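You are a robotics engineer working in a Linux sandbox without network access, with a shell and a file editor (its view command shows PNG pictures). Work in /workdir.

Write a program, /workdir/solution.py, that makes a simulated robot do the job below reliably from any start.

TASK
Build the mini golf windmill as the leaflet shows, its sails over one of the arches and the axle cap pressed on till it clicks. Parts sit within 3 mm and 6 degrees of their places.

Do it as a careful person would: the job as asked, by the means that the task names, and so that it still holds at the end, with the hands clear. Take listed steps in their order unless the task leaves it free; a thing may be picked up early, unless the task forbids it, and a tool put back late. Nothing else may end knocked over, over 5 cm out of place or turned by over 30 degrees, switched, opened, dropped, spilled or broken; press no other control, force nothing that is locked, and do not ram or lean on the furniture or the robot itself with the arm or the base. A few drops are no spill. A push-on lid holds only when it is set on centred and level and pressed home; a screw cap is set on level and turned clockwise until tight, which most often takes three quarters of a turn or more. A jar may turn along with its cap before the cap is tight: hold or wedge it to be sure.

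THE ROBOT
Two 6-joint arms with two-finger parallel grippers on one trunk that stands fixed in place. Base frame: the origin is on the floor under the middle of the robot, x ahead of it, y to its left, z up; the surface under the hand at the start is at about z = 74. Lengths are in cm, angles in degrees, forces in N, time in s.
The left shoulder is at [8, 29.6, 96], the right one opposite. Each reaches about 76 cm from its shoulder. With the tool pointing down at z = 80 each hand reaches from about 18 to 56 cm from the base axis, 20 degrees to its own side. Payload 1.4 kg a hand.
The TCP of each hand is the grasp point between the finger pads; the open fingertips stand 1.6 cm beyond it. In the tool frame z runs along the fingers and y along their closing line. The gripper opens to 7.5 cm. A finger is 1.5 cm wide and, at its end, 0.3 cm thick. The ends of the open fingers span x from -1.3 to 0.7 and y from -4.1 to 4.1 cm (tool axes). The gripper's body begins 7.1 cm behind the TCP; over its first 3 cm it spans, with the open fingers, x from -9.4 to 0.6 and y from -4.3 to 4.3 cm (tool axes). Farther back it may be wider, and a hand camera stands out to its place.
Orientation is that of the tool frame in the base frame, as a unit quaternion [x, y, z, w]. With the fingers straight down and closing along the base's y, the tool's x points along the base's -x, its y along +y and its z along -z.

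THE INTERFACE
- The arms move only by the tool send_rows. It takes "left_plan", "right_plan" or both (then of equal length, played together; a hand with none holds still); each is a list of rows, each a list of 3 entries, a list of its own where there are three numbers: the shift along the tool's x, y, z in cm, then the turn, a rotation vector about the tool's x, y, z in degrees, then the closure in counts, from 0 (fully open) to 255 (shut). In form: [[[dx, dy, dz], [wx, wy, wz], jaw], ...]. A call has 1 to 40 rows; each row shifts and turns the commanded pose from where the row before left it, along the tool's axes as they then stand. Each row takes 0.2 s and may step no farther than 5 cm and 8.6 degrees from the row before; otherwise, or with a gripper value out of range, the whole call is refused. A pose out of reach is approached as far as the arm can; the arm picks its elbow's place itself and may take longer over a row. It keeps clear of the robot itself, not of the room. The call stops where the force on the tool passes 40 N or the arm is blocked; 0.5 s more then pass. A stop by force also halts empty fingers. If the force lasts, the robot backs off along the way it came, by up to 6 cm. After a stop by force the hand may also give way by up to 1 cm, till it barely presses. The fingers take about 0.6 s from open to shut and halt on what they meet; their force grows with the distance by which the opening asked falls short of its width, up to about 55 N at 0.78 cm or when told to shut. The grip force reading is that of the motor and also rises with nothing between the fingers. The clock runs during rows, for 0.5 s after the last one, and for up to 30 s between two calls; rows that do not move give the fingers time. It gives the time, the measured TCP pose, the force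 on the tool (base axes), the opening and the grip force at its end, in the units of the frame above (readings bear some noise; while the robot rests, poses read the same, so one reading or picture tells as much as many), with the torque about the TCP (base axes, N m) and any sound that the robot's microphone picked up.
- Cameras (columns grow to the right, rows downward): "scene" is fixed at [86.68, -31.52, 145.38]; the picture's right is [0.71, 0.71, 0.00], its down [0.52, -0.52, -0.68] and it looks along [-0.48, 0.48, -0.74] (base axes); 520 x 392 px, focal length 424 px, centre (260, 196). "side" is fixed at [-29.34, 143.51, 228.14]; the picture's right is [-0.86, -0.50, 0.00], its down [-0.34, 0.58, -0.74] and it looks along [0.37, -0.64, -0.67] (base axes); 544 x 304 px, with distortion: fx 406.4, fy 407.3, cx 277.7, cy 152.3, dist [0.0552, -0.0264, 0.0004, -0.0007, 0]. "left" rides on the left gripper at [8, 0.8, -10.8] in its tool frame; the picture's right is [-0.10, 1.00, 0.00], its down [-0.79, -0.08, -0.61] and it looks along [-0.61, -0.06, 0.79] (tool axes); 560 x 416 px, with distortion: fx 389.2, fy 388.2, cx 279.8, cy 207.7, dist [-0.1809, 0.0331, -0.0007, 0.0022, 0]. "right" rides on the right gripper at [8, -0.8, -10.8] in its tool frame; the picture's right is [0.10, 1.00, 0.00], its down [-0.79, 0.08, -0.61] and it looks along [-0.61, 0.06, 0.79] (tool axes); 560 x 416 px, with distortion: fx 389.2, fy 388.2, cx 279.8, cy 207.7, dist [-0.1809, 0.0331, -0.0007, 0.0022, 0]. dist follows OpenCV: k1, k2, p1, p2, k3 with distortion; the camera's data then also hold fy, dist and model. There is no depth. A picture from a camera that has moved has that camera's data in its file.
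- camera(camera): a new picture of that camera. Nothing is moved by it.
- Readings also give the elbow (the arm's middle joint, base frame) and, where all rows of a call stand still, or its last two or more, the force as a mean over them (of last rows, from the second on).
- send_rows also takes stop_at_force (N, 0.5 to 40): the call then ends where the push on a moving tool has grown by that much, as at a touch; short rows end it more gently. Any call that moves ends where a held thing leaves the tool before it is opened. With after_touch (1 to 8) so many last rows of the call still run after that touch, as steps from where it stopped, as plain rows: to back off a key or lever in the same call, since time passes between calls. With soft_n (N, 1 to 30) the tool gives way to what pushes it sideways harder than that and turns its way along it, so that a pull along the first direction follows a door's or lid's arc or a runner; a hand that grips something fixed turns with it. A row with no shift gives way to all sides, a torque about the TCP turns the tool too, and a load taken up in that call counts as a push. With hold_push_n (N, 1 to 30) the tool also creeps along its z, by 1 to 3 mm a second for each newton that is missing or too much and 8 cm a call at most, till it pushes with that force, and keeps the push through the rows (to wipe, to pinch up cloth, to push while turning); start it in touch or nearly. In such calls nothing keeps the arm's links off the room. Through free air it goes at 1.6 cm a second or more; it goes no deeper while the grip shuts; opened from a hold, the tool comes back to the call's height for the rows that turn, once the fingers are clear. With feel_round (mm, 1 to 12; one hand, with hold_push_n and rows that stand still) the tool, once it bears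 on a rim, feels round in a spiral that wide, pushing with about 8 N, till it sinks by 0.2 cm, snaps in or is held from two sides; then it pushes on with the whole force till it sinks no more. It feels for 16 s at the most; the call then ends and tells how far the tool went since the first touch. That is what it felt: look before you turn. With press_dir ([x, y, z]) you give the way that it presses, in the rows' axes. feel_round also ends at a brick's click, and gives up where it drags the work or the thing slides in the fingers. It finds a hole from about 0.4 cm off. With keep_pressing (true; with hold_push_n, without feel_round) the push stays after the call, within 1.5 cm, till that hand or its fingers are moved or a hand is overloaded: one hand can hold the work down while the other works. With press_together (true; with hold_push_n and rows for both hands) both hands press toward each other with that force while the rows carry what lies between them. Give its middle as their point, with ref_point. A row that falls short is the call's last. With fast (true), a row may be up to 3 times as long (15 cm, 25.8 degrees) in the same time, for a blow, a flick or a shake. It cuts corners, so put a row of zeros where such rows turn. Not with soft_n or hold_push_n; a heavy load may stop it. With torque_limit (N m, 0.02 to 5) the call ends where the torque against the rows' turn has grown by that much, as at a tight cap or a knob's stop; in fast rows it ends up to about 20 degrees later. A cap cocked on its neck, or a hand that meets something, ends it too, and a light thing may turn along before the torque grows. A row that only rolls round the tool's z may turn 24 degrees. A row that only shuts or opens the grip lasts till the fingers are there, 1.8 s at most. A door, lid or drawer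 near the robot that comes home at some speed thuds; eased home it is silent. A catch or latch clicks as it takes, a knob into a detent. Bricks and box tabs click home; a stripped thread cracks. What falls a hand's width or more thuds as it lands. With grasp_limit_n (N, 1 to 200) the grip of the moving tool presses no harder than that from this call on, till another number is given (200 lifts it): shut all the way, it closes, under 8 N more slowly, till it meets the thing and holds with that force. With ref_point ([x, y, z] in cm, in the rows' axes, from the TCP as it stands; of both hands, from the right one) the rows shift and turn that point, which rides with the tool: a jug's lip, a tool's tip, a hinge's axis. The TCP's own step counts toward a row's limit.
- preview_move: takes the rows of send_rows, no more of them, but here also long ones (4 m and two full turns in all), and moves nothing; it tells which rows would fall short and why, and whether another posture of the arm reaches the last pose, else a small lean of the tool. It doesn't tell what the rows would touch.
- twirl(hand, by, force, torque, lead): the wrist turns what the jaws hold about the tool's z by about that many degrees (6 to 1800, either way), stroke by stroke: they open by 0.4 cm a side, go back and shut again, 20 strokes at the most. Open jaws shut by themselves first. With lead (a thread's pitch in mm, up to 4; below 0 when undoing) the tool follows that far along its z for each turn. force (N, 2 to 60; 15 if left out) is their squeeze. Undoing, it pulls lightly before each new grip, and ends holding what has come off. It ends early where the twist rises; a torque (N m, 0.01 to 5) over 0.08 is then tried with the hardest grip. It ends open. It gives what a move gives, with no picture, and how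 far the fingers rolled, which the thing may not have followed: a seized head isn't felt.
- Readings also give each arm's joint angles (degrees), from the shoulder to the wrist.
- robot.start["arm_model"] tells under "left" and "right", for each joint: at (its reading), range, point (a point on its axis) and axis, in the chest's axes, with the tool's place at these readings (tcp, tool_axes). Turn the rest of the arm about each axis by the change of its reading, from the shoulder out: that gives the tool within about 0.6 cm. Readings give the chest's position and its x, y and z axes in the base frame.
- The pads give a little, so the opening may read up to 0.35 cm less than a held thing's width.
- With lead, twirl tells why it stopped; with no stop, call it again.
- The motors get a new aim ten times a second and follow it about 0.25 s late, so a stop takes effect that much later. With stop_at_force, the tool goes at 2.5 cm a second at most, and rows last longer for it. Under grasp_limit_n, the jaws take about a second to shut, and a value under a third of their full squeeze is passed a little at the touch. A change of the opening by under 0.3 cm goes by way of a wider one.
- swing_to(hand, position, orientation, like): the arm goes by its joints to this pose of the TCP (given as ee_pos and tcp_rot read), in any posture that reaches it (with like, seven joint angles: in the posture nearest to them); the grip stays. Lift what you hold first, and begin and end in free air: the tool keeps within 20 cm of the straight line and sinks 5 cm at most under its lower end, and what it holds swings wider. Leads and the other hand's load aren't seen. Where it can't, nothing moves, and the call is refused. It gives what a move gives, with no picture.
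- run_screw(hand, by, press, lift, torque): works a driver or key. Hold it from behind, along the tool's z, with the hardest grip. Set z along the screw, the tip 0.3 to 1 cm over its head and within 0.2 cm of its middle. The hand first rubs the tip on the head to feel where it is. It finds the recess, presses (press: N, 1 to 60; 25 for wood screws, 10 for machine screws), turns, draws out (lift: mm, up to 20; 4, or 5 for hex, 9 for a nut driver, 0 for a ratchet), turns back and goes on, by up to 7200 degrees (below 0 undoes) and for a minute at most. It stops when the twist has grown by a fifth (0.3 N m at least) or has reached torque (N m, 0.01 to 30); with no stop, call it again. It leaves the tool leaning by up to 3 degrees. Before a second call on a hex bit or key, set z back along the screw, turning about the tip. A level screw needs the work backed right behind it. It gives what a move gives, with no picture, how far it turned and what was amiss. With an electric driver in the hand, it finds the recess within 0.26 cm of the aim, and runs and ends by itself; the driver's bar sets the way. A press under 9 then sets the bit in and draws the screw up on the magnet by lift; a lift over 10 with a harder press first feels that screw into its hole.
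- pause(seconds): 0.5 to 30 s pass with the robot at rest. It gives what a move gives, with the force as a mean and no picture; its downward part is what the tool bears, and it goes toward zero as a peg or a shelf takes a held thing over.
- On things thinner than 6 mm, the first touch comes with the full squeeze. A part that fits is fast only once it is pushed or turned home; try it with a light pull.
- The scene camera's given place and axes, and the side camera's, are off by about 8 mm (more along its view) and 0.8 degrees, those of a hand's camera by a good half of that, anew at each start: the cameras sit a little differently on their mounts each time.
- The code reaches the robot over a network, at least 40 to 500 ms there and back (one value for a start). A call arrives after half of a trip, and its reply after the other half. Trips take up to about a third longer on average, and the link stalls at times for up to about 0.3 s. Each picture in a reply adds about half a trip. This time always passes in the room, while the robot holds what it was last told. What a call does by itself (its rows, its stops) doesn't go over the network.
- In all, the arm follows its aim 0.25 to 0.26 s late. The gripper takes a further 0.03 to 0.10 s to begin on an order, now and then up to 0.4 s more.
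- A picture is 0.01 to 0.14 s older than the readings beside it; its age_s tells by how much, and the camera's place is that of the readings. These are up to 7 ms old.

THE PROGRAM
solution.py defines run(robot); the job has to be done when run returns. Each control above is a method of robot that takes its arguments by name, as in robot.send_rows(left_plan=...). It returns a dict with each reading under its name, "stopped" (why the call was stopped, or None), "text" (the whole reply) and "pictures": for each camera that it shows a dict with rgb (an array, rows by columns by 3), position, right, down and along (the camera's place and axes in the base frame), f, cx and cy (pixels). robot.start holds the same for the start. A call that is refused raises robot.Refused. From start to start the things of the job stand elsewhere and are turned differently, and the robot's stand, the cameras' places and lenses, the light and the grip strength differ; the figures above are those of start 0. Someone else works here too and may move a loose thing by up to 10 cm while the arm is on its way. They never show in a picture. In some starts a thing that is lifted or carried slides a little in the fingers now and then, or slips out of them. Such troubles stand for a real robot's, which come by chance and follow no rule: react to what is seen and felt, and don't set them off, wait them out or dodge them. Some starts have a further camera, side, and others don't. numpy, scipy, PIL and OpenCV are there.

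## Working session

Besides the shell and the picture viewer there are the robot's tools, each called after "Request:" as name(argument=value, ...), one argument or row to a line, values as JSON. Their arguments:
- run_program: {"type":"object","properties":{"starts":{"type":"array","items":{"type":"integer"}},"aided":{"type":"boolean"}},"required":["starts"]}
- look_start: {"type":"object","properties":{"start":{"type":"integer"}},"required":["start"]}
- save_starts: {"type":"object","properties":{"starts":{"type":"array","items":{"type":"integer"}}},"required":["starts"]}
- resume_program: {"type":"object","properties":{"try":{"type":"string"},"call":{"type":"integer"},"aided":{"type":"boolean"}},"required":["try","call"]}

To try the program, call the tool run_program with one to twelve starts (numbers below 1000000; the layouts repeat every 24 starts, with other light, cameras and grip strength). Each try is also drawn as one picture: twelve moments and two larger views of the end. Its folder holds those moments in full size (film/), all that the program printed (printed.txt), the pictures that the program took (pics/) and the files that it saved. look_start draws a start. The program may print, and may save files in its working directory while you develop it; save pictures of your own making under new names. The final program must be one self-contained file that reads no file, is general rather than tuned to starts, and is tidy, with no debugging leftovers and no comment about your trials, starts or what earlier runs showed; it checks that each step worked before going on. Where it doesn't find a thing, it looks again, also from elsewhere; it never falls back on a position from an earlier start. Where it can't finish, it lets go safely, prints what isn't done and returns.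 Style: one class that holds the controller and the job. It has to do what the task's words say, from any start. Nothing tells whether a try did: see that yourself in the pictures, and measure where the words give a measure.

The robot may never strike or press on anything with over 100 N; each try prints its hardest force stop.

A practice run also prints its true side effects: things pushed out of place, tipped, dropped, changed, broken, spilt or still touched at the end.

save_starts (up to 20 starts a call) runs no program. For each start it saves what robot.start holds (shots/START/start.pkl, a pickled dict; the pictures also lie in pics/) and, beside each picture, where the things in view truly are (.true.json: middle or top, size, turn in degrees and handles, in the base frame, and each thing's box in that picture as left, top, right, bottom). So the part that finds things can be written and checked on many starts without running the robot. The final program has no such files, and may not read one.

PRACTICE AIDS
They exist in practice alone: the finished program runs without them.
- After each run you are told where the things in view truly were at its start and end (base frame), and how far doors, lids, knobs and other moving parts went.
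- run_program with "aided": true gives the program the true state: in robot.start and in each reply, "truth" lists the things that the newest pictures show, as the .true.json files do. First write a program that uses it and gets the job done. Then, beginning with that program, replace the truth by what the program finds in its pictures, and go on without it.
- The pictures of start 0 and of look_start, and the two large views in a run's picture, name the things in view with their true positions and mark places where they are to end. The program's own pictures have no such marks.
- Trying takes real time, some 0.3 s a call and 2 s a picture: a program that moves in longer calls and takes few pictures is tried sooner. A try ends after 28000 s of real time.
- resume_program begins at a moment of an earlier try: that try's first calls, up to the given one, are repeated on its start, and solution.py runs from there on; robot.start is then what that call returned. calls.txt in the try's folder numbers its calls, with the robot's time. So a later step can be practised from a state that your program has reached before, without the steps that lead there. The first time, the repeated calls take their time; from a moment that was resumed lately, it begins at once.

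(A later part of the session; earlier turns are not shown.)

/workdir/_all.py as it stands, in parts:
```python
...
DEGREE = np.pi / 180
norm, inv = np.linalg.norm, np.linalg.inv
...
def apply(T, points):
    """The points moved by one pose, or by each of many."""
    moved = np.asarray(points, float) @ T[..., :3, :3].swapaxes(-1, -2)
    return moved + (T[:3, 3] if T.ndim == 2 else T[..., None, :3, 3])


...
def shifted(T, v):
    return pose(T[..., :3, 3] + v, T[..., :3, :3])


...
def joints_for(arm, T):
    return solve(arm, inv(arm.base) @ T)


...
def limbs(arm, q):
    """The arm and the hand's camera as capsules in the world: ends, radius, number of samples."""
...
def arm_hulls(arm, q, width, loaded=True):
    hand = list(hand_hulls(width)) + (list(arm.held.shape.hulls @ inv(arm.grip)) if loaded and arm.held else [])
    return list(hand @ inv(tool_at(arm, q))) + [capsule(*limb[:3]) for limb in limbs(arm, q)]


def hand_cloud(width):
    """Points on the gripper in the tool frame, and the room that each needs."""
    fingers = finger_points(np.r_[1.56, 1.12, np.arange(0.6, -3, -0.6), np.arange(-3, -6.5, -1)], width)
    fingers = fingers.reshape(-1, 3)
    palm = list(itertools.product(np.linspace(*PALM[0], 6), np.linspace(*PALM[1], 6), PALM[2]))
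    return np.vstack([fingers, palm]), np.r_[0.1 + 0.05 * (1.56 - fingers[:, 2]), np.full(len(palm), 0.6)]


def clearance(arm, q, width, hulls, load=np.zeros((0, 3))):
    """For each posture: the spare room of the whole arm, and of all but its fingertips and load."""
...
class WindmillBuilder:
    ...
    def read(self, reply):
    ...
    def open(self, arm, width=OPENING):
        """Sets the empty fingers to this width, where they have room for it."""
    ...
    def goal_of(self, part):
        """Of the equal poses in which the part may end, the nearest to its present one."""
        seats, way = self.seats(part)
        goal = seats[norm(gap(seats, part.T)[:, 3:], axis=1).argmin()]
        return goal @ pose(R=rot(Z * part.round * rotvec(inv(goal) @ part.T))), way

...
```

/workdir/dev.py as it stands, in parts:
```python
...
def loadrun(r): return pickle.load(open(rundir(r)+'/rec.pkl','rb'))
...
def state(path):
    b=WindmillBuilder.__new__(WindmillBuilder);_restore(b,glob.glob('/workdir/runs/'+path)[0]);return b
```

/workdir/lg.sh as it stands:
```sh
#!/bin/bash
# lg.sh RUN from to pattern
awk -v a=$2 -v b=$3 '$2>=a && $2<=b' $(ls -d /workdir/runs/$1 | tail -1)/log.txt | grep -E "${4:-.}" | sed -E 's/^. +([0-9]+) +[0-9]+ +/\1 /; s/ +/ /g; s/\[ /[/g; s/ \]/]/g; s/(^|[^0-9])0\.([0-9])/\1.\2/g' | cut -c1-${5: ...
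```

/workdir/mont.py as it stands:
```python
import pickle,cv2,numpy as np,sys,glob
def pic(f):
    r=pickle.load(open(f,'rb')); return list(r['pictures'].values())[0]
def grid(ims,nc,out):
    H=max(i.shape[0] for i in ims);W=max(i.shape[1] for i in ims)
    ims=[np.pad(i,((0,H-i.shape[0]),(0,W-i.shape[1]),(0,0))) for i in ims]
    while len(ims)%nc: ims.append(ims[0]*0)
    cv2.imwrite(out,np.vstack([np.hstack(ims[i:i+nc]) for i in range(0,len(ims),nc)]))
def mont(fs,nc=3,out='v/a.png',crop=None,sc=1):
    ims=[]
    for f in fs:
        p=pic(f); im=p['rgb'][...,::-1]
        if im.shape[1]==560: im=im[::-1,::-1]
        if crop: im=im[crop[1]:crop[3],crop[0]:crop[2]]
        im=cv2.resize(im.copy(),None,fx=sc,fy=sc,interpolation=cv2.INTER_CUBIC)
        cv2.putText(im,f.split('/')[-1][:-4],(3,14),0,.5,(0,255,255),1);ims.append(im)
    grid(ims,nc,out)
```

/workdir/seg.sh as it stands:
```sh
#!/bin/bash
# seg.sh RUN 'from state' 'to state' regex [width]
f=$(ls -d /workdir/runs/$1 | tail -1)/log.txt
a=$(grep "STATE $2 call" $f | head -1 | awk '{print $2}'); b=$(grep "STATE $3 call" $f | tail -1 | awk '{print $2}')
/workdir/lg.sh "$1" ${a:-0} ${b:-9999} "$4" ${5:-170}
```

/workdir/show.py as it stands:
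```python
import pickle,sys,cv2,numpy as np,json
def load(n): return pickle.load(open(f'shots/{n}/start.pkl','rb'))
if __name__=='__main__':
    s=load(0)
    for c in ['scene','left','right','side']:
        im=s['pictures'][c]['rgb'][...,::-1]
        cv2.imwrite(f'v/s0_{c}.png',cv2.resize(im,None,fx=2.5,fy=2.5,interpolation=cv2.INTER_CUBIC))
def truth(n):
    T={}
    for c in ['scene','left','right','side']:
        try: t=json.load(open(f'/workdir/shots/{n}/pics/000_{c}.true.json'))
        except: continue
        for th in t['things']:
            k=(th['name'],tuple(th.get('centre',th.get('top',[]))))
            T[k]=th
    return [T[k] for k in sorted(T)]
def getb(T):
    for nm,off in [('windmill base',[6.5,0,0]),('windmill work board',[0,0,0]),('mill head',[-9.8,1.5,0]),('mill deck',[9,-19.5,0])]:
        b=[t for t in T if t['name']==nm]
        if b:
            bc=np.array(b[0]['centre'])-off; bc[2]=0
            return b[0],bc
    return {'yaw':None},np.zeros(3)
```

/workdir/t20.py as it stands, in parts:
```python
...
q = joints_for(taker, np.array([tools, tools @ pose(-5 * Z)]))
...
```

```bash
cd /workdir; ./lg.sh 044_start171 250 258 'travel|observer' 170; cat > t47.py <<'E'
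exec(open('dev.py').read())
b=state('044_start171/state_first_arched_wall.pkl');R=loadrun('044_start171')
L,Rr=b.arms['left'],b.arms['right'];part=L.held
(goal,way)=b.goal_of(part);tool=shifted(goal,-way*part.short)@inv(L.grip);post=joints_for(L,tool)
print(part.short,part.detour,post/DEGREE, clearance(Rr,Rr.q[None],7.5,arm_hulls(L,post,L.width)))
for n in (258,335,339,340,341,343,347):
    if R[0][n][0] not in('send_rows','pause'): continue
    b.read(R[0][n][2]);print(n,L.q/DEGREE,Rr.q/DEGREE,clearance(Rr,Rr.q[None],7.5,arm_hulls(L,L.q,L.width))[0])
for i,(a,c,r,_) in enumerate(limbs(L,L.q)):
  for k,(a2,c2,r2,_) in enumerate(limbs(Rr,Rr.q)):
    D=norm(np.linspace(a,c,30)[:,None]-np.linspace(a2,c2,30),axis=2);u,v=np.unravel_index(D.argmin(),D.shape)
    if D.min()-r-r2<7: print(i,k,'%.2f'%(D.min()-r-r2),u,v)
  P=apply(Rr.tool,hand_cloud(7.5)[0]);D=norm(np.linspace(a,c,30)[:,None]-P,axis=2);u,v=np.unravel_index(D.argmin(),D.shape)
  if D.min()-r<7: print(i,'hand %.2f'%(D.min()-r),u,hand_cloud(7.5)[0][v])
print(L.links)
E
python3 t47.py; ls runs/044_start171/film; ./lg.sh 044_start171 372 440 'travel|TROUBLE|plan|PREVIEW|creep|SOUND' 150 | head -40
```

```text
254 travel left 1.8 2 15 [-21.59 55.63 40.13 64.38 41.66 60.19] [9.71 -1.52 19.35]
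256 travel right 1.8 1 19 [56.4 28.54 88.99 38.25 32.53 47.71] [-7.32 .79 17.05]
257 observer right [-.93 -.02 .37] side [1. -.05 0.]
0 0 [-21.64  56.57  60.08  43.44  41.64  60.13] (array([3.1]), array([3.1]))
258 [-21.72  55.47  40.22  64.45  41.9   60.46] [56.54 28.55 88.48 39.59 32.18 47.65] [3.1]
335 [-21.45  55.52  54.17  51.41  41.4   61.05] [56.58 28.68 88.47 39.23 32.34 47.71] [3.1]
340 [-21.56  55.87  55.41  49.88  41.34  60.98] [56.56 28.63 88.57 39.35 32.32 47.74] [3.1]
341 [-21.43  55.6   58.08  47.11  41.3   61.06] [56.49 28.75 88.41 40.03 32.17 47.64] [3.1]
343 [-21.49  55.57  59.27  45.84  41.34  61.12] [56.53 28.81 88.37 40.36 32.4  47.85] [3.1]
347 [-21.49  55.58  59.29  45.8   41.34  61.12] [56.52 28.84 88.33 40.37 32.39 47.84] [3.1]
0 4 5.15 29 29
1 4 5.13 4 29
2 4 4.45 10 29
2 hand 6.86 17 [ -9.4   4.5 -10.1]
[[ 6.   30.    0.  ]
 [ 2.   -0.    0.  ]
 [ 0.   -0.01 26.4 ]
 [-6.    0.   24.5 ]
 [-0.    0.01  7.4 ]
 [ 0.    0.    0.  ]
 [ 4.4  -0.   16.63]]
00_0s.png
01_29s.png
02_100s.png
03_139s.png
04_198s.png
05_275s.png
06_423s.png
07_590s.png
08_732s.png
09_857s.png
10_1062s.png
11_1217s.png
373 plan second arched wall left .44 = .04 + .40 best .02 .40 [0. 0. 6.4] [-0. .36 -.93]
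373 plan second arched wall right .92 = .22 + .70 best .09 .66 [0. 2.2 6.9] [-0. .71 -.71]
375 travel left 1.8 2 33 [-8.11 7.49 125.48 44.97 20.71 81.33] [-10.5 20.36 11.61]
378 creep [.37 .22 -4.09 -.16 -.75 -.8] lag [.47 .23 -1.24 .05 -.53 -.56] [3. 0. -.2]
379 TROUBLE the fingers met something on their way to the second arched wall
382 travel left 1.8 1 29 [-30.6 5.62 119.9 56.04 -12.48 -92.14] [-14.36 11.46 14.53]
386 travel left 1.8 1 10 [-25.91 -10.2 133.83 49.1 -8.14 -44.29] [-19.09 16.27 14.99]
390 travel left 1.8 1 10 [9.68 -.04 124.87 58.39 17.75 27.98] [-17.16 26.41 15.8]
393 plan second arched wall left .49 = .05 + .39 best .02 .39 [0. 0. 6.4] [-0. .36 -.93]
393 plan second arched wall right .92 = .22 + .70 best .09 .66 [0. 2.2 6.9] [-0. .71 -.71]
395 travel left 1.8 2 17 [-8.06 7.14 125.78 44.88 20.71 81.42] [-10.55 20.38 11.62]
398 creep [.25 -.23 -4.13 -1.63 -.01 -1.17] lag [.32 -.12 -1.29 -1.21 .13 -.84] [-.7 0. 2.1]
399 TROUBLE the fingers met something on their way to the second arched wall
402 travel left 1.8 1 25 [-36.04 23.75 91.96 44.1 -4.08 -79.97] [-3.17 -2.93 18.29]
406 travel left 1.8 1 6 [-29.91 25.36 90.96 45. 4.19 -53.81] [-2.73 .48 17.49]
410 travel left 1.8 1 24 [-25.14 25.07 95.33 40.09 5.63 76.48] [3.75 9.54 15.89]
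414 travel left 1.8 1 18 [-62.98 12.05 126.42 60.02 -42.45 96.35] [-14.22 11.78 17.61]
418 travel left 1.8 1 26 [-41.62 -11.15 136.72 51.76 -21.35 -13.42] [-21.51 18.47 15.06]
422 travel left 1.8 1 14 [8.56 .03 123.16 57.96 13.36 90.19] [-12.74 30.24 15.51]
425 plan second arched wall left .66 = .05 + .58 best .02 .40 [0. 0. 6.9] [0. .41 -.91]
425 plan second arched wall right 1.17 = .21 + .70 best .09 .66 [0. 2.2 6.9] [-0. .71 -.71]
427 travel left 1.8 1 6 [-6.06 6.62 126.52 44.56 23.83 83.32] [-10.6 20.42 11.63]
429 TROUBLE the left arm fell short
432 travel left 1.8 1 25 [-11.86 6.72 114.69 61.42 3.83 -54.11] [-13.87 16.25 17.08]
436 travel left 1.8 1 10 [-20.5 -14.44 135.19 50.63 -4.3 -18.59] [-19.95 19.23 15.74]
440 travel left 1.8 1 10 [23.85 11.7 121.55 61.24 30.56 13.98] [-16.73 27.06 14.98]
```

```bash
cd /workdir; grep -c "out of reach\|leant" runs/0[34]*/log.txt | grep -v ":0"; echo 168; ./seg.sh 044_start168 'cap' 'zzz' 'measure|sits|SKEW|STRAI|squeeze (3|0) |snap|inspect head|travel' 170 | sed 's/slid.*on/on/'; echo 169; ./seg.sh 044_start169 'spacer again' 'spacer done' 'measure|sits|SKEW|STRAI|hints|detect|FOUND|TROU|plan|confirm|gripped|leaning' 230 | sed 's/slid.*on/on/'
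```

```text
runs/033_start9/log.txt:2
runs/044_start171/log.txt:6
168
849 measure cap .98/57 .92/97 [-3.05 -.02 -.65 -.03 1.73 -.22] on [6.75 -.02 19.58] 
858 measure cap .98/59 .95/98 [-1.87 .07 .28 -0. .05 -.37] on [6.76 -.02 19.58] 
867 measure cap 1.00/62 .94/95 [-1.23 -0. .11 0. -.01 -.15] on [6.76 -.01 19.57] 
875 measure cap .98/61 .95/91 [-.64 -.02 .02 .02 -1.13 -.1] on [6.85 -.01 19.58] 
875 STRAIGHTEN cap -2.081736491420194
879 measure cap .98/59 .94/91 [-.22 -.02 0. -.02 -1.35 -2.37] on [6.81 0. 19.6] 
879 STRAIGHTEN cap -2.20657565897185
886 measure cap .96/61 .97/88 [-.16 -.01 -.01 -.06 -2.38 -3.46] on [6.78 .06 19.59] 
888 travel left 1.8 2 13 [-5.89 44.6 70.79 17.32 58.03 36.75] [11.97 2.68 21.46]
900 squeeze 3 [-.1 .1 .2] [6.1 .8 -.3] [-1.09 -.01 21.56] [9.91 2.49 21.51]
907 SOUND heard: snap
908 squeeze 0 [-3.3 -.8 -1.9] [-2.5 .1 -1.9] [-.88 .17 21.54] [9.92 2.56 21.66]
909 squeeze 0 [-.8 0. .3] [-3.3 .3 -2.] [-.94 .22 21.55] [10. 2.6 21.64]
915 sits cap 1.00/43 [-.23 .04 4.11] skew 1.4 
916 travel right 1.8 2 22 [-10. -5. 100. 62. 0. 0.] [-13.52 -44.23 28.41]
918 travel left 1.8 2 21 [10. -5. 100. 62. 0. 0.] [-13.49 26.33 28.52]
921 travel left 1.8 1 12 [-16.42 10.99 92.65 48.89 16.64 -71.34] [-5.9 1.08 28.18]
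925 travel left 1.8 1 3 [-16.94 6.62 96.81 47.19 16.28 -71.92] [-7.27 1.2 28.84]
929 travel left 1.8 1 25 [-13.8 2.77 110.54 35.14 10.76 65.93] [-4.37 12.52 22.85]
932 inspect head .00/38 [.05 -.04 .03 -1.04 -.32 .21]
932 SKEW 3.4
933 travel left 1.8 1 18 [10. -5. 100. 62. 0. 0.] [-13.48 26.32 28.51]
169
705 measure spacer .98/56 .96/195 [-6.09 .12 -.11 -0. .15 .99] on [6.69 .08 19.54] 
712 measure spacer .96/56 .96/203 [-5.31 0. .31 -0. -.2 -.09] on [6.71 .09 19.52] 
719 measure spacer .96/54 .98/198 [-4.88 -.01 .1 -0. -.21 -.33] on [6.72 .08 19.53] 
727 measure spacer .96/54 .98/193 [-4.14 .03 .14 -0. -1.13 -.7] on [6.86 .02 19.55] 
734 measure spacer .90/54 .99/192 [-3.29 -.02 .1 -.01 -.24 -1.23] on [6.75 .03 19.52] 
759 sits spacer .97/71 [.92 .05 .7] skew 1.2 
773 hints spacer | [2.6 .1 21.4] .87/90 | [2.6 .1 21.4] .87/90 | [3.4 -.1 20.] .42/68 | [2.4 .2 17.9] .16/75 | [2.8 .4 16.9] .13/75 | [3.5 .8 16.7] .17/77 | [1.4 -.1 14.2] .22/82 | [1.6 .3 13.6] .23/81 | [2.1 -.2 11.2] .36/65 | [2
773 FOUND spacer [2.56 .1 21.45] [.85 .52 -.01] True 
773 TROUBLE the spacer doesn't sit as it should
786 hints spacer | [2.5 .1 21.5] .89/80 | [2.7 -.5 20.4] .40/64 | [1.9 -.5 18.8] .25/91 | [1.8 .3 18.1] .21/81 | [2. .2 16.3] .19/80 | [2. -0. 15.7] .20/80 | [2.1 .4 14.1] .14/75 | [1. -0. 13.1] .19/75 | [2.2 -.1 11.3] .28/72 | [2
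786 FOUND spacer [2.54 .12 21.47] [.85 .53 -.02] True 
786 plan spacer left .54 = .10 + .40 best .07 .38 [0. 0. .13] [-.5 0. -.87]
786 plan spacer right .54 = .09 + .44 best .06 .44 [0. 0. .18] [-.64 0. -.77]
791 confirm spacer .98/34 [2.37 .12 21.45] 
798 confirm spacer 1.00/38 [2.41 .09 21.44] 
803 gripped 2.26 14.5 [-.08 .03 .02 .1 -.23 .06]
809 measure spacer .98/38 .99/129 [-.93 .08 -.06 .05 2.3 -.09] on [6.79 .02 19.53] 
809 STRAIGHTEN spacer 1.398714822991982
813 measure spacer 1.00/38 .99/129 [-.8 .05 -.13 .06 2.38 .63] on [6.8 -.02 19.52] 
832 sits spacer .98/40 [.02 .06 1.9] skew .5 
```

```bash
cd /workdir; ls; wc src/*; cat ed.py; cat build.py
```

```text
_all.py
armdata.pkl
build.py
cal.pkl
dbg.py
dev.py
e1.py
e2.py
e3.py
e4.py
ed.py
fing.pkl
kin.py
lg.sh
lib0.py
looks.py
m1.py
m2.py
m3.py
m4.py
m5.py
m6.py
m7.py
m8.py
m9.py
mont.py
old
pics
plot.py
runs
seg.sh
shots
show.py
slides.py
solution.py
src
src_old
start0
t1.py
t10.py
t11.py
t12.py
t13.py
t14.py
t15.py
t16.py
t17.py
t18.py
t19.py
t2.py
t20.py
t21.py
t22.py
t23.py
t24.py
t25.py
t26.py
t27.py
t28.py
t29.py
t3.py
t30.py
t31.py
t32.py
t33.py
t34.py
t35.py
t36.py
t37.py
t38.py
t39.py
t4.py
t40.py
t41.py
t42.py
t43.py
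t44.py
t45.py
t46.py
t47.py
t5.py
t6.py
t7.py
t8.py
t9.py
v
   129    541   3938 src/a_geom.py
    30    171   1265 src/b_colour.py
   113    774   5530 src/c_solid.py
    76    530   4480 src/d_kit.py
   257   1758  12877 src/e_arm.py
   257   1840  13769 src/f_see.py
   131   1128   7981 src/g_parts.py
   510   3264  28308 src/h_class.py
   661   4093  36942 src/i_job.py
  2164  14099 115090 total
import glob
def rep(a,b,n=1):
    hits=[f for f in glob.glob('/workdir/src/*.py') if a in open(f).read()]
    assert len(hits)==1 and (n==0 or open(hits[0]).read().count(a)==n),(a,hits)
    s=open(hits[0]).read();open(hits[0],'w').write(s.replace(a,b))
def fun(name,new):
    import re
    for f in glob.glob('/workdir/src/*.py'):
        s=open(f).read();m=re.search(r'^( *)(@staticmethod\n *)?def %s\('%name,s,re.M)
        if m:
            ind=m.group(1);e=re.search(r'\n\n+(?=%s[^ \n])'%(' {0,%d}'%len(ind)),s[m.end():]);end=m.end()+e.start()+1 if e else len(s.rstrip('\n'))+1
            if not new: end=m.end()+e.end() if e else len(s)
            open(f,'w').write(s[:m.start()]+new.lstrip('\n')+s[end:]);return
    raise KeyError(name)
import sys,glob
src=''.join(open(f).read() for f in sorted(glob.glob('/workdir/src/*.py')))
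if sys.argv[1]=='final': src=''.join(l for l in src.splitlines(True) if not l.rstrip().endswith('#dbg'))
else:
    src+=open('dbg.py').read()+open(sys.argv[1]).read()
    if len(sys.argv)>2: src+='\nRESUME=%r\n'%('/workdir/'+sys.argv[2])
    if len(sys.argv)>3: src+='STOP=%s\n'%sys.argv[3]
compile(src,'solution.py','exec');open('solution.py','w').write(src)
```

```bash
cd /workdir; cat src/e_arm.py
```

```text
# ---------------------------------------------------------------- the arms

JOINTS = [0, 1, 3, 4, 5, 6]  # the readings' entries that move
JOINT_AXES = np.array([Z, Y, Y, Y, X, Z])
STIFFNESS = np.array([320.0, 320, 320, 40, 40, 40])  # N m per radian
FRICTION = np.radians([0, 0, 0, 0.75, 0.55, 0.55])  # how far a turning wrist joint trails its command
OPENING = 7.5
PAD = np.array([-0.1, 0, 0.75])  # the middle of the fingertips, in the tool frame

# A finger's cross-sections: tool z, back and front x, and thickness.
FINGER = np.array([[-8, -9.4, 0.9, 2.4], [-6, -9.4, 0.9, 2.4], [-5.3, -6.4, 0.9, 2.3],
                   [-3.4, -4.75, 0.9, 1.45], [-1.5, -2.95, 0.9, 0.62], [0, -1.65, 0.88, 0.42],
                   [1.12, -0.71, 0.86, 0.3], [1.56, 0.45, 0.6, 0.25]])
# The fingers' outlines as the hand's camera sees them, with y counted from the pad.
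FINGER_TIP = [[-0.71, -0.03, 1.12], [0.55, 0.03, 1.54], [0.86, 0.16, 1.15], [0.89, 0.62, -1.56]]
FINGER_LINES = (np.array([[-5.24, 0.23, -4.04]] + FINGER_TIP + [[0.91, 2.31, -5.66]]),
                np.array([[-4.71, 0.19, -3.36]] + FINGER_TIP + [[0.82, 2.23, -5.22]]))
PALM = ((-9.4, 0.9), (-4.5, 4.5), (-10.1, -6.2))


def finger_shape(side, width):
    return make_shape([wire((line + Y * width / 2) * [1, s, 1], np.array([-0.3, s * (0.5 + width / 2), -3]),
                            "finger", unit(X - Z)) for line, s in zip(FINGER_LINES, (-side, side))], 0.15)


def finger_points(levels, width):
    """Points round both fingers' cross-sections at these levels: (finger, level, point, 3)."""
    back, front, thick = (np.interp(levels, FINGER[:, 0], column) for column in FINGER.T[1:])
    one = np.array([[x, width / 2 + y, levels] for x in (back, (back + front) / 2, front)
                    for y in (0 * thick, thick)]).transpose(2, 0, 1)
    return np.array([one, one * [1, -1, 1]])


def make_arm(start, name):
    """An arm's chain from the robot's own model, with its errors still unknown."""
    model = start["arm_model"][name]
    at, limits, points, axes = (np.array(model[key], float)[JOINTS]
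                                for key in ("at", "range", "point", "axis"))
    sign = np.sign(axes[0, 2])
    scale, zero = DEGREE * np.array([sign, 1, 1, 1, sign, sign]), np.array([0, 0, 0, 0, 90, 0])
    arm = Record(name=name, side=-sign, limits=np.sort((limits.T - zero) * scale, 0),
                 links=np.zeros((7, 3)), motors=(at - zero) * scale,
                 home=np.radians([-10 * sign, -5, 100, 62, 0, 0]))
    points[0, 2] = points[1, 2]
    points[4:] = points[4] + axes[4] * ((points[5] - points[4]) @ axes[4])
    steps = np.diff(np.vstack([np.zeros(3), points, model["tcp"]]), axis=0)
    turns = np.concatenate([[EYE], frames(arm, arm.motors)[:6, :3, :3]])
    arm.links = np.einsum("ni,nij->nj", steps, turns)
    arm.chest = pose(start["chest position"], axes_of(*start["chest axes"]))
    tool = pose(start[name + "_ee_pos"], arm.chest[:3, :3] @ axes_of(*model["tool_axes"]))
    arm.told_mount = inv(tool) @ camera_pose(start["pictures"][name])
    # What is estimated: four kinds of joint error, the chest's pose in the world, the camera's mount.
    arm.errors, arm.base, arm.mount = np.zeros(24), arm.chest, arm.told_mount
    arm.cov = block_diag(np.diag(ERROR_SPREAD ** 2), spread([1.8, 1.8, 0.5], [0.7, 0.9, 1]),
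                         spread([0.3, 0.3, 0.6], 0.35, arm.mount))
    arm.command, arm.in_step, arm.jaw, arm.width = arm.motors, False, 0, OPENING
    arm.held, arm.grip, arm.way_out, arm.calibrations, arm.lead = None, None, None, 0, np.zeros(6)
    return arm


def frames(arm, q):
    """The poses of the six links and the tool in the chest's frame: (..., 7, 4, 4)."""
    steps = pose(arm.links, rot(np.concatenate([JOINT_AXES * q[..., None], 0 * q[..., None, :3]], -2)))
    return np.stack(list(itertools.accumulate(np.moveaxis(steps, -3, 0), np.matmul)), -3)


def tool_at(arm, q):
    return arm.base @ frames(arm, q)[..., 6, :, :]


def solve(arm, T):
    """Joint angles that put the tool at T in the chest's frame; not a number where none do."""
    x, z = T[..., :3, 0], T[..., :3, 2]
    wrist = T[..., :3, 3] - T[..., :3, :3] @ arm.links[6] - arm.links[0]
    swing = np.arctan2(wrist[..., 1], wrist[..., 0])
    c, s = np.cos(swing), np.sin(swing)

    def in_plane(v):
        return v[..., 2] + 1j * (v[..., 0] * c + v[..., 1] * s)

    _, shoulder, upper, fore, hand = (link[2] + 1j * link[0] for link in arm.links[:5])
    down = np.exp(1j * np.angle(in_plane(z)))
    reach = in_plane(wrist) - shoulder - hand * down
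    cosine = (abs(reach) ** 2 - abs(upper) ** 2 - abs(fore) ** 2) / (2 * abs(upper) * abs(fore))
    elbow = np.arccos(np.where(abs(cosine) < 1, cosine, np.nan)) - np.angle(fore / upper)
    lift = np.angle(reach) - np.angle(upper + fore * np.exp(1j * elbow))
    pitch = np.angle(down * np.exp(-1j * (lift + elbow)))
    sway = np.arctan2(z[..., 0] * s - z[..., 1] * c, abs(in_plane(z)))
    roll = np.arctan2((x[..., 1] * c - x[..., 0] * s) / np.cos(sway), (in_plane(x) / down).imag)
    return np.stack([swing, lift, elbow, pitch, sway, roll], -1)


def joints_for(arm, T):
    return solve(arm, inv(arm.base) @ T)


def joint_effects(links, point):
    """The nudge of a pose at this point for a turn of each joint: (..., 6, 6)."""
    axes = np.einsum("...nij,nj->...ni", links[..., :6, :3, :3], JOINT_AXES)
    levers = point[..., None, :] - links[..., :6, :3, 3]
    return np.concatenate([np.cross(axes, levers), axes], -1).swapaxes(-1, -2)


def jacobian(arm, point):
    """The joints' effects, in the world, on this point of the tool as it now stands."""
    return joint_effects(arm.base @ frames(arm, arm.q), apply(arm.tool, point))


# A joint's true angle differs from its motor's by an offset, a sag per N m of weight, a play that
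# follows the weight's sign, and a rest that holds only near the present posture.
ERROR_SPREAD = np.radians([[0.6, 0.7, 0.8, 2.2, 1.8, 2.6], [0.06, 0.06, 0.06, 0.3, 0.3, 0.3],
                           [0.1, 0.1, 0.1, 0.25, 0.25, 0.25], [0.1] * 6]).ravel()
ZEROED = np.radians([0, 10, 90, 80, 0, 0])  # here the offsets turn the tool but do not shift it
LINK_WEIGHTS = np.array([0, 13.7, 9.8, 4.4, 3.9, 6.9])  # N


def weight_torques(links):
    """The torque of the arm's own weight on each joint, in N m."""
    P, hand = np.moveaxis(links[..., :3, 3], -2, 0), links[..., 5, :3, 2]
    centres = [P[0], (P[1] + P[2]) / 2, (P[2] + P[3]) / 2, 0.3 * P[3] + 0.7 * P[4],
               P[5] + 3.5 * hand, P[5] + 7.6 * hand]
    borne = np.triu(np.tile(LINK_WEIGHTS, (6, 1)))
    levers = borne @ np.stack(centres, -2) - borne.sum(1)[:, None] * links[..., :6, :3, 3]
    return np.einsum("...nij,nj,...ni->...n", links[..., :6, :3, :3], JOINT_AXES, np.cross(levers, -Z)) / 100


def error_terms(arm, motors):
    """How the true joint angles follow each of the joint errors: (..., 6, 24)."""
    links, metres = frames(arm, motors), np.repeat([[0.01], [1]], 3, axis=0)
    J, at_zero = (metres * joint_effects(chain, chain[..., 6, :3, 3]) for chain in (links, frames(arm, ZEROED)))
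    undone = (J.swapaxes(-1, -2) @ inv(J @ J.swapaxes(-1, -2) + 1e-4 * np.eye(6)))[..., :3] @ at_zero[:3]
    torques = weight_torques(links)[..., None] * np.eye(6)
    return np.concatenate([np.eye(6) - undone, torques, np.tanh(torques / 0.1), np.eye(6) + 0 * torques], -1)


def motors_for(arm, q):
    """The motors' angles that give these true ones, and by how much they miss them."""
    motors = q
    for _ in range(6):
        miss = motors + error_terms(arm, motors) @ arm.errors - q
        motors = motors - miss
    return motors, norm(miss, axis=-1)


def set_motors(arm, motors):
    """Takes over a reading of the motors and reckons where the arm truly is."""
    keep = np.exp(-norm(motors - arm.motors) / (25 * DEGREE))
    fade = np.r_[np.ones(18), np.full(6, keep), np.ones(12)]
    arm.cov = arm.cov * np.outer(fade, fade) + np.diag(1 - fade ** 2) * ERROR_SPREAD[-1] ** 2
    arm.errors = arm.errors * fade[:24]
    arm.motors, arm.q = motors, motors + error_terms(arm, motors) @ arm.errors
    arm.tool = tool_at(arm, arm.q)
    if arm.held:
        arm.held.T = arm.tool @ arm.grip


def camera_terms(arm):
    """How the hand camera's pose follows each of the things that are estimated."""
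    lever = np.cross(EYE, (arm.tool @ arm.mount - arm.base)[:3, 3]).T
    return np.hstack([jacobian(arm, arm.mount[:3, 3]) @ error_terms(arm, arm.motors),
                      np.block([[EYE, lever], [0 * EYE, EYE]]), np.kron(np.eye(2), arm.tool[:3, :3])])


def learn(arm, terms, before, moved, after):
    """Kalman step for a camera pose that a fit has moved, its covariance narrowing as given."""
    gain = arm.cov @ terms.T @ inv(before)
    step = gain @ moved
    arm.cov = arm.cov - gain @ (before - after) @ gain.T
    arm.errors = arm.errors + step[:24]
    arm.base, arm.mount = nudge(arm.base, step[24:30]), nudge(arm.mount, step[30:])
    set_motors(arm, arm.motors)


def loosen(arm):
    """Allows that the arm is farther from its reckoned pose than usual."""
    arm.cov[18:24, 18:24] += np.eye(6) * (0.4 * DEGREE) ** 2


def take_up(arm, change):
    """What to add to a change of the commands, so that friction doesn't swallow its beginning."""
    return 0.85 * (FRICTION * np.sign(change) - arm.lead) * np.minimum(1, abs(change) / (0.25 * DEGREE))


def limbs(arm, q):
    """The arm and the hand's camera as capsules in the world: ends, radius, number of samples."""
    links = arm.base @ frames(arm, q)
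    camera = apply(arm.told_mount, -1.2 * Z)

    def at(link, point=np.zeros(3)):
        return links[..., link, :3, :3] @ point + links[..., link, :3, 3]

    return [(at(1), at(2), 4.5, 3), (at(2), at(2, arm.links[3] * X), 4.5, 2),
            (at(2, arm.links[3] * X), at(3), 3.5, 8), (at(3, -Y), at(3, Y), 3.8, 2),
            (at(4), at(4, -5 * X), 3.6, 3), (at(4), at(5, 5.5 * Z), 3.3, 3),
            (at(5, 3 * Z), at(6, camera), 0.7, 7), (at(6, camera), at(6, camera + 0.1 * X), 1.8, 1)]


@functools.lru_cache
def hand_hulls(width):
    levels = finger_points(FINGER[:, 0], width)
    return np.array([hull(finger[i:i + 2].reshape(-1, 3)) for finger in levels
                     for i in range(len(FINGER) - 1)] + [box(*PALM)])


def arm_hulls(arm, q, width, loaded=True):
    hand = list(hand_hulls(width)) + (list(arm.held.shape.hulls @ inv(arm.grip)) if loaded and arm.held else [])
    return list(hand @ inv(tool_at(arm, q))) + [capsule(*limb[:3]) for limb in limbs(arm, q)]


def hand_cloud(width):
    """Points on the gripper in the tool frame, and the room that each needs."""
    fingers = finger_points(np.r_[1.56, 1.12, np.arange(0.6, -3, -0.6), np.arange(-3, -6.5, -1)], width)
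    fingers = fingers.reshape(-1, 3)
    palm = list(itertools.product(np.linspace(*PALM[0], 6), np.linspace(*PALM[1], 6), PALM[2]))
    return np.vstack([fingers, palm]), np.r_[0.1 + 0.05 * (1.56 - fingers[:, 2]), np.full(len(palm), 0.6)]


def clearance(arm, q, width, hulls, load=np.zeros((0, 3))):
    """For each posture: the spare room of the whole arm, and of all but its fingertips and load."""
    hand, needs = hand_cloud(width)
    clouds, needs = [apply(tool_at(arm, q), np.vstack([hand, load]))], [needs, np.zeros(len(load))]
    for a, b, radius, count in limbs(arm, q):
        clouds.append(np.linspace(b, a, count, endpoint=False, axis=1))
        needs.append(np.full(count, radius + 0.4))
    needs = np.concatenate(needs)
    spare = distance(np.concatenate(clouds, 1), hulls) - needs
    return spare.min(1), spare[:, needs > 0.25].min(1)


def hands_apart(grasps, widths, other_grasp, other_width):
    """The spare room between two hands on one part, for each of the first one's grasps."""
    hulls = hand_hulls(other_width + 1.2) @ inv(other_grasp)
    room = np.zeros(grasps.shape[:-2])
    for width in np.unique(widths):
        some, (hand, needs) = np.broadcast_to(widths == width, room.shape), hand_cloud(width + 1)
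        room[some] = (distance(apply(grasps[some], hand), hulls) - 2 * needs).min(1)
    return room


def crowding(room):
    return np.where(room > 0, np.exp(-room.clip(0)), np.inf)


def strain(arm, q):
    """A cost that grows near the joints' limits and the stretched elbow; infinite beyond them."""
    cost, some = np.full(q.shape[:-1], np.inf), (abs(q - q.clip(*arm.limits)) < 5 * DEGREE).all(-1)
    if some.any():
        motors, miss = motors_for(arm, q[some])
        room = np.minimum(motors - arm.limits[0], arm.limits[1] - motors) / DEGREE
        room[:, 2] = np.minimum(room[:, 2] - 15, (np.minimum(motors, q[some])[:, 2] / DEGREE - 20) / 2)
        room[:, 4] -= 12
        stretch = np.sqrt(miss / (0.2 * DEGREE))
        free = (room.min(1) > 3) & (stretch < 1)
        cost[some] = np.where(free, np.exp((3 - room.clip(3)) / 7).sum(1) + stretch, np.inf)
    return cost
```

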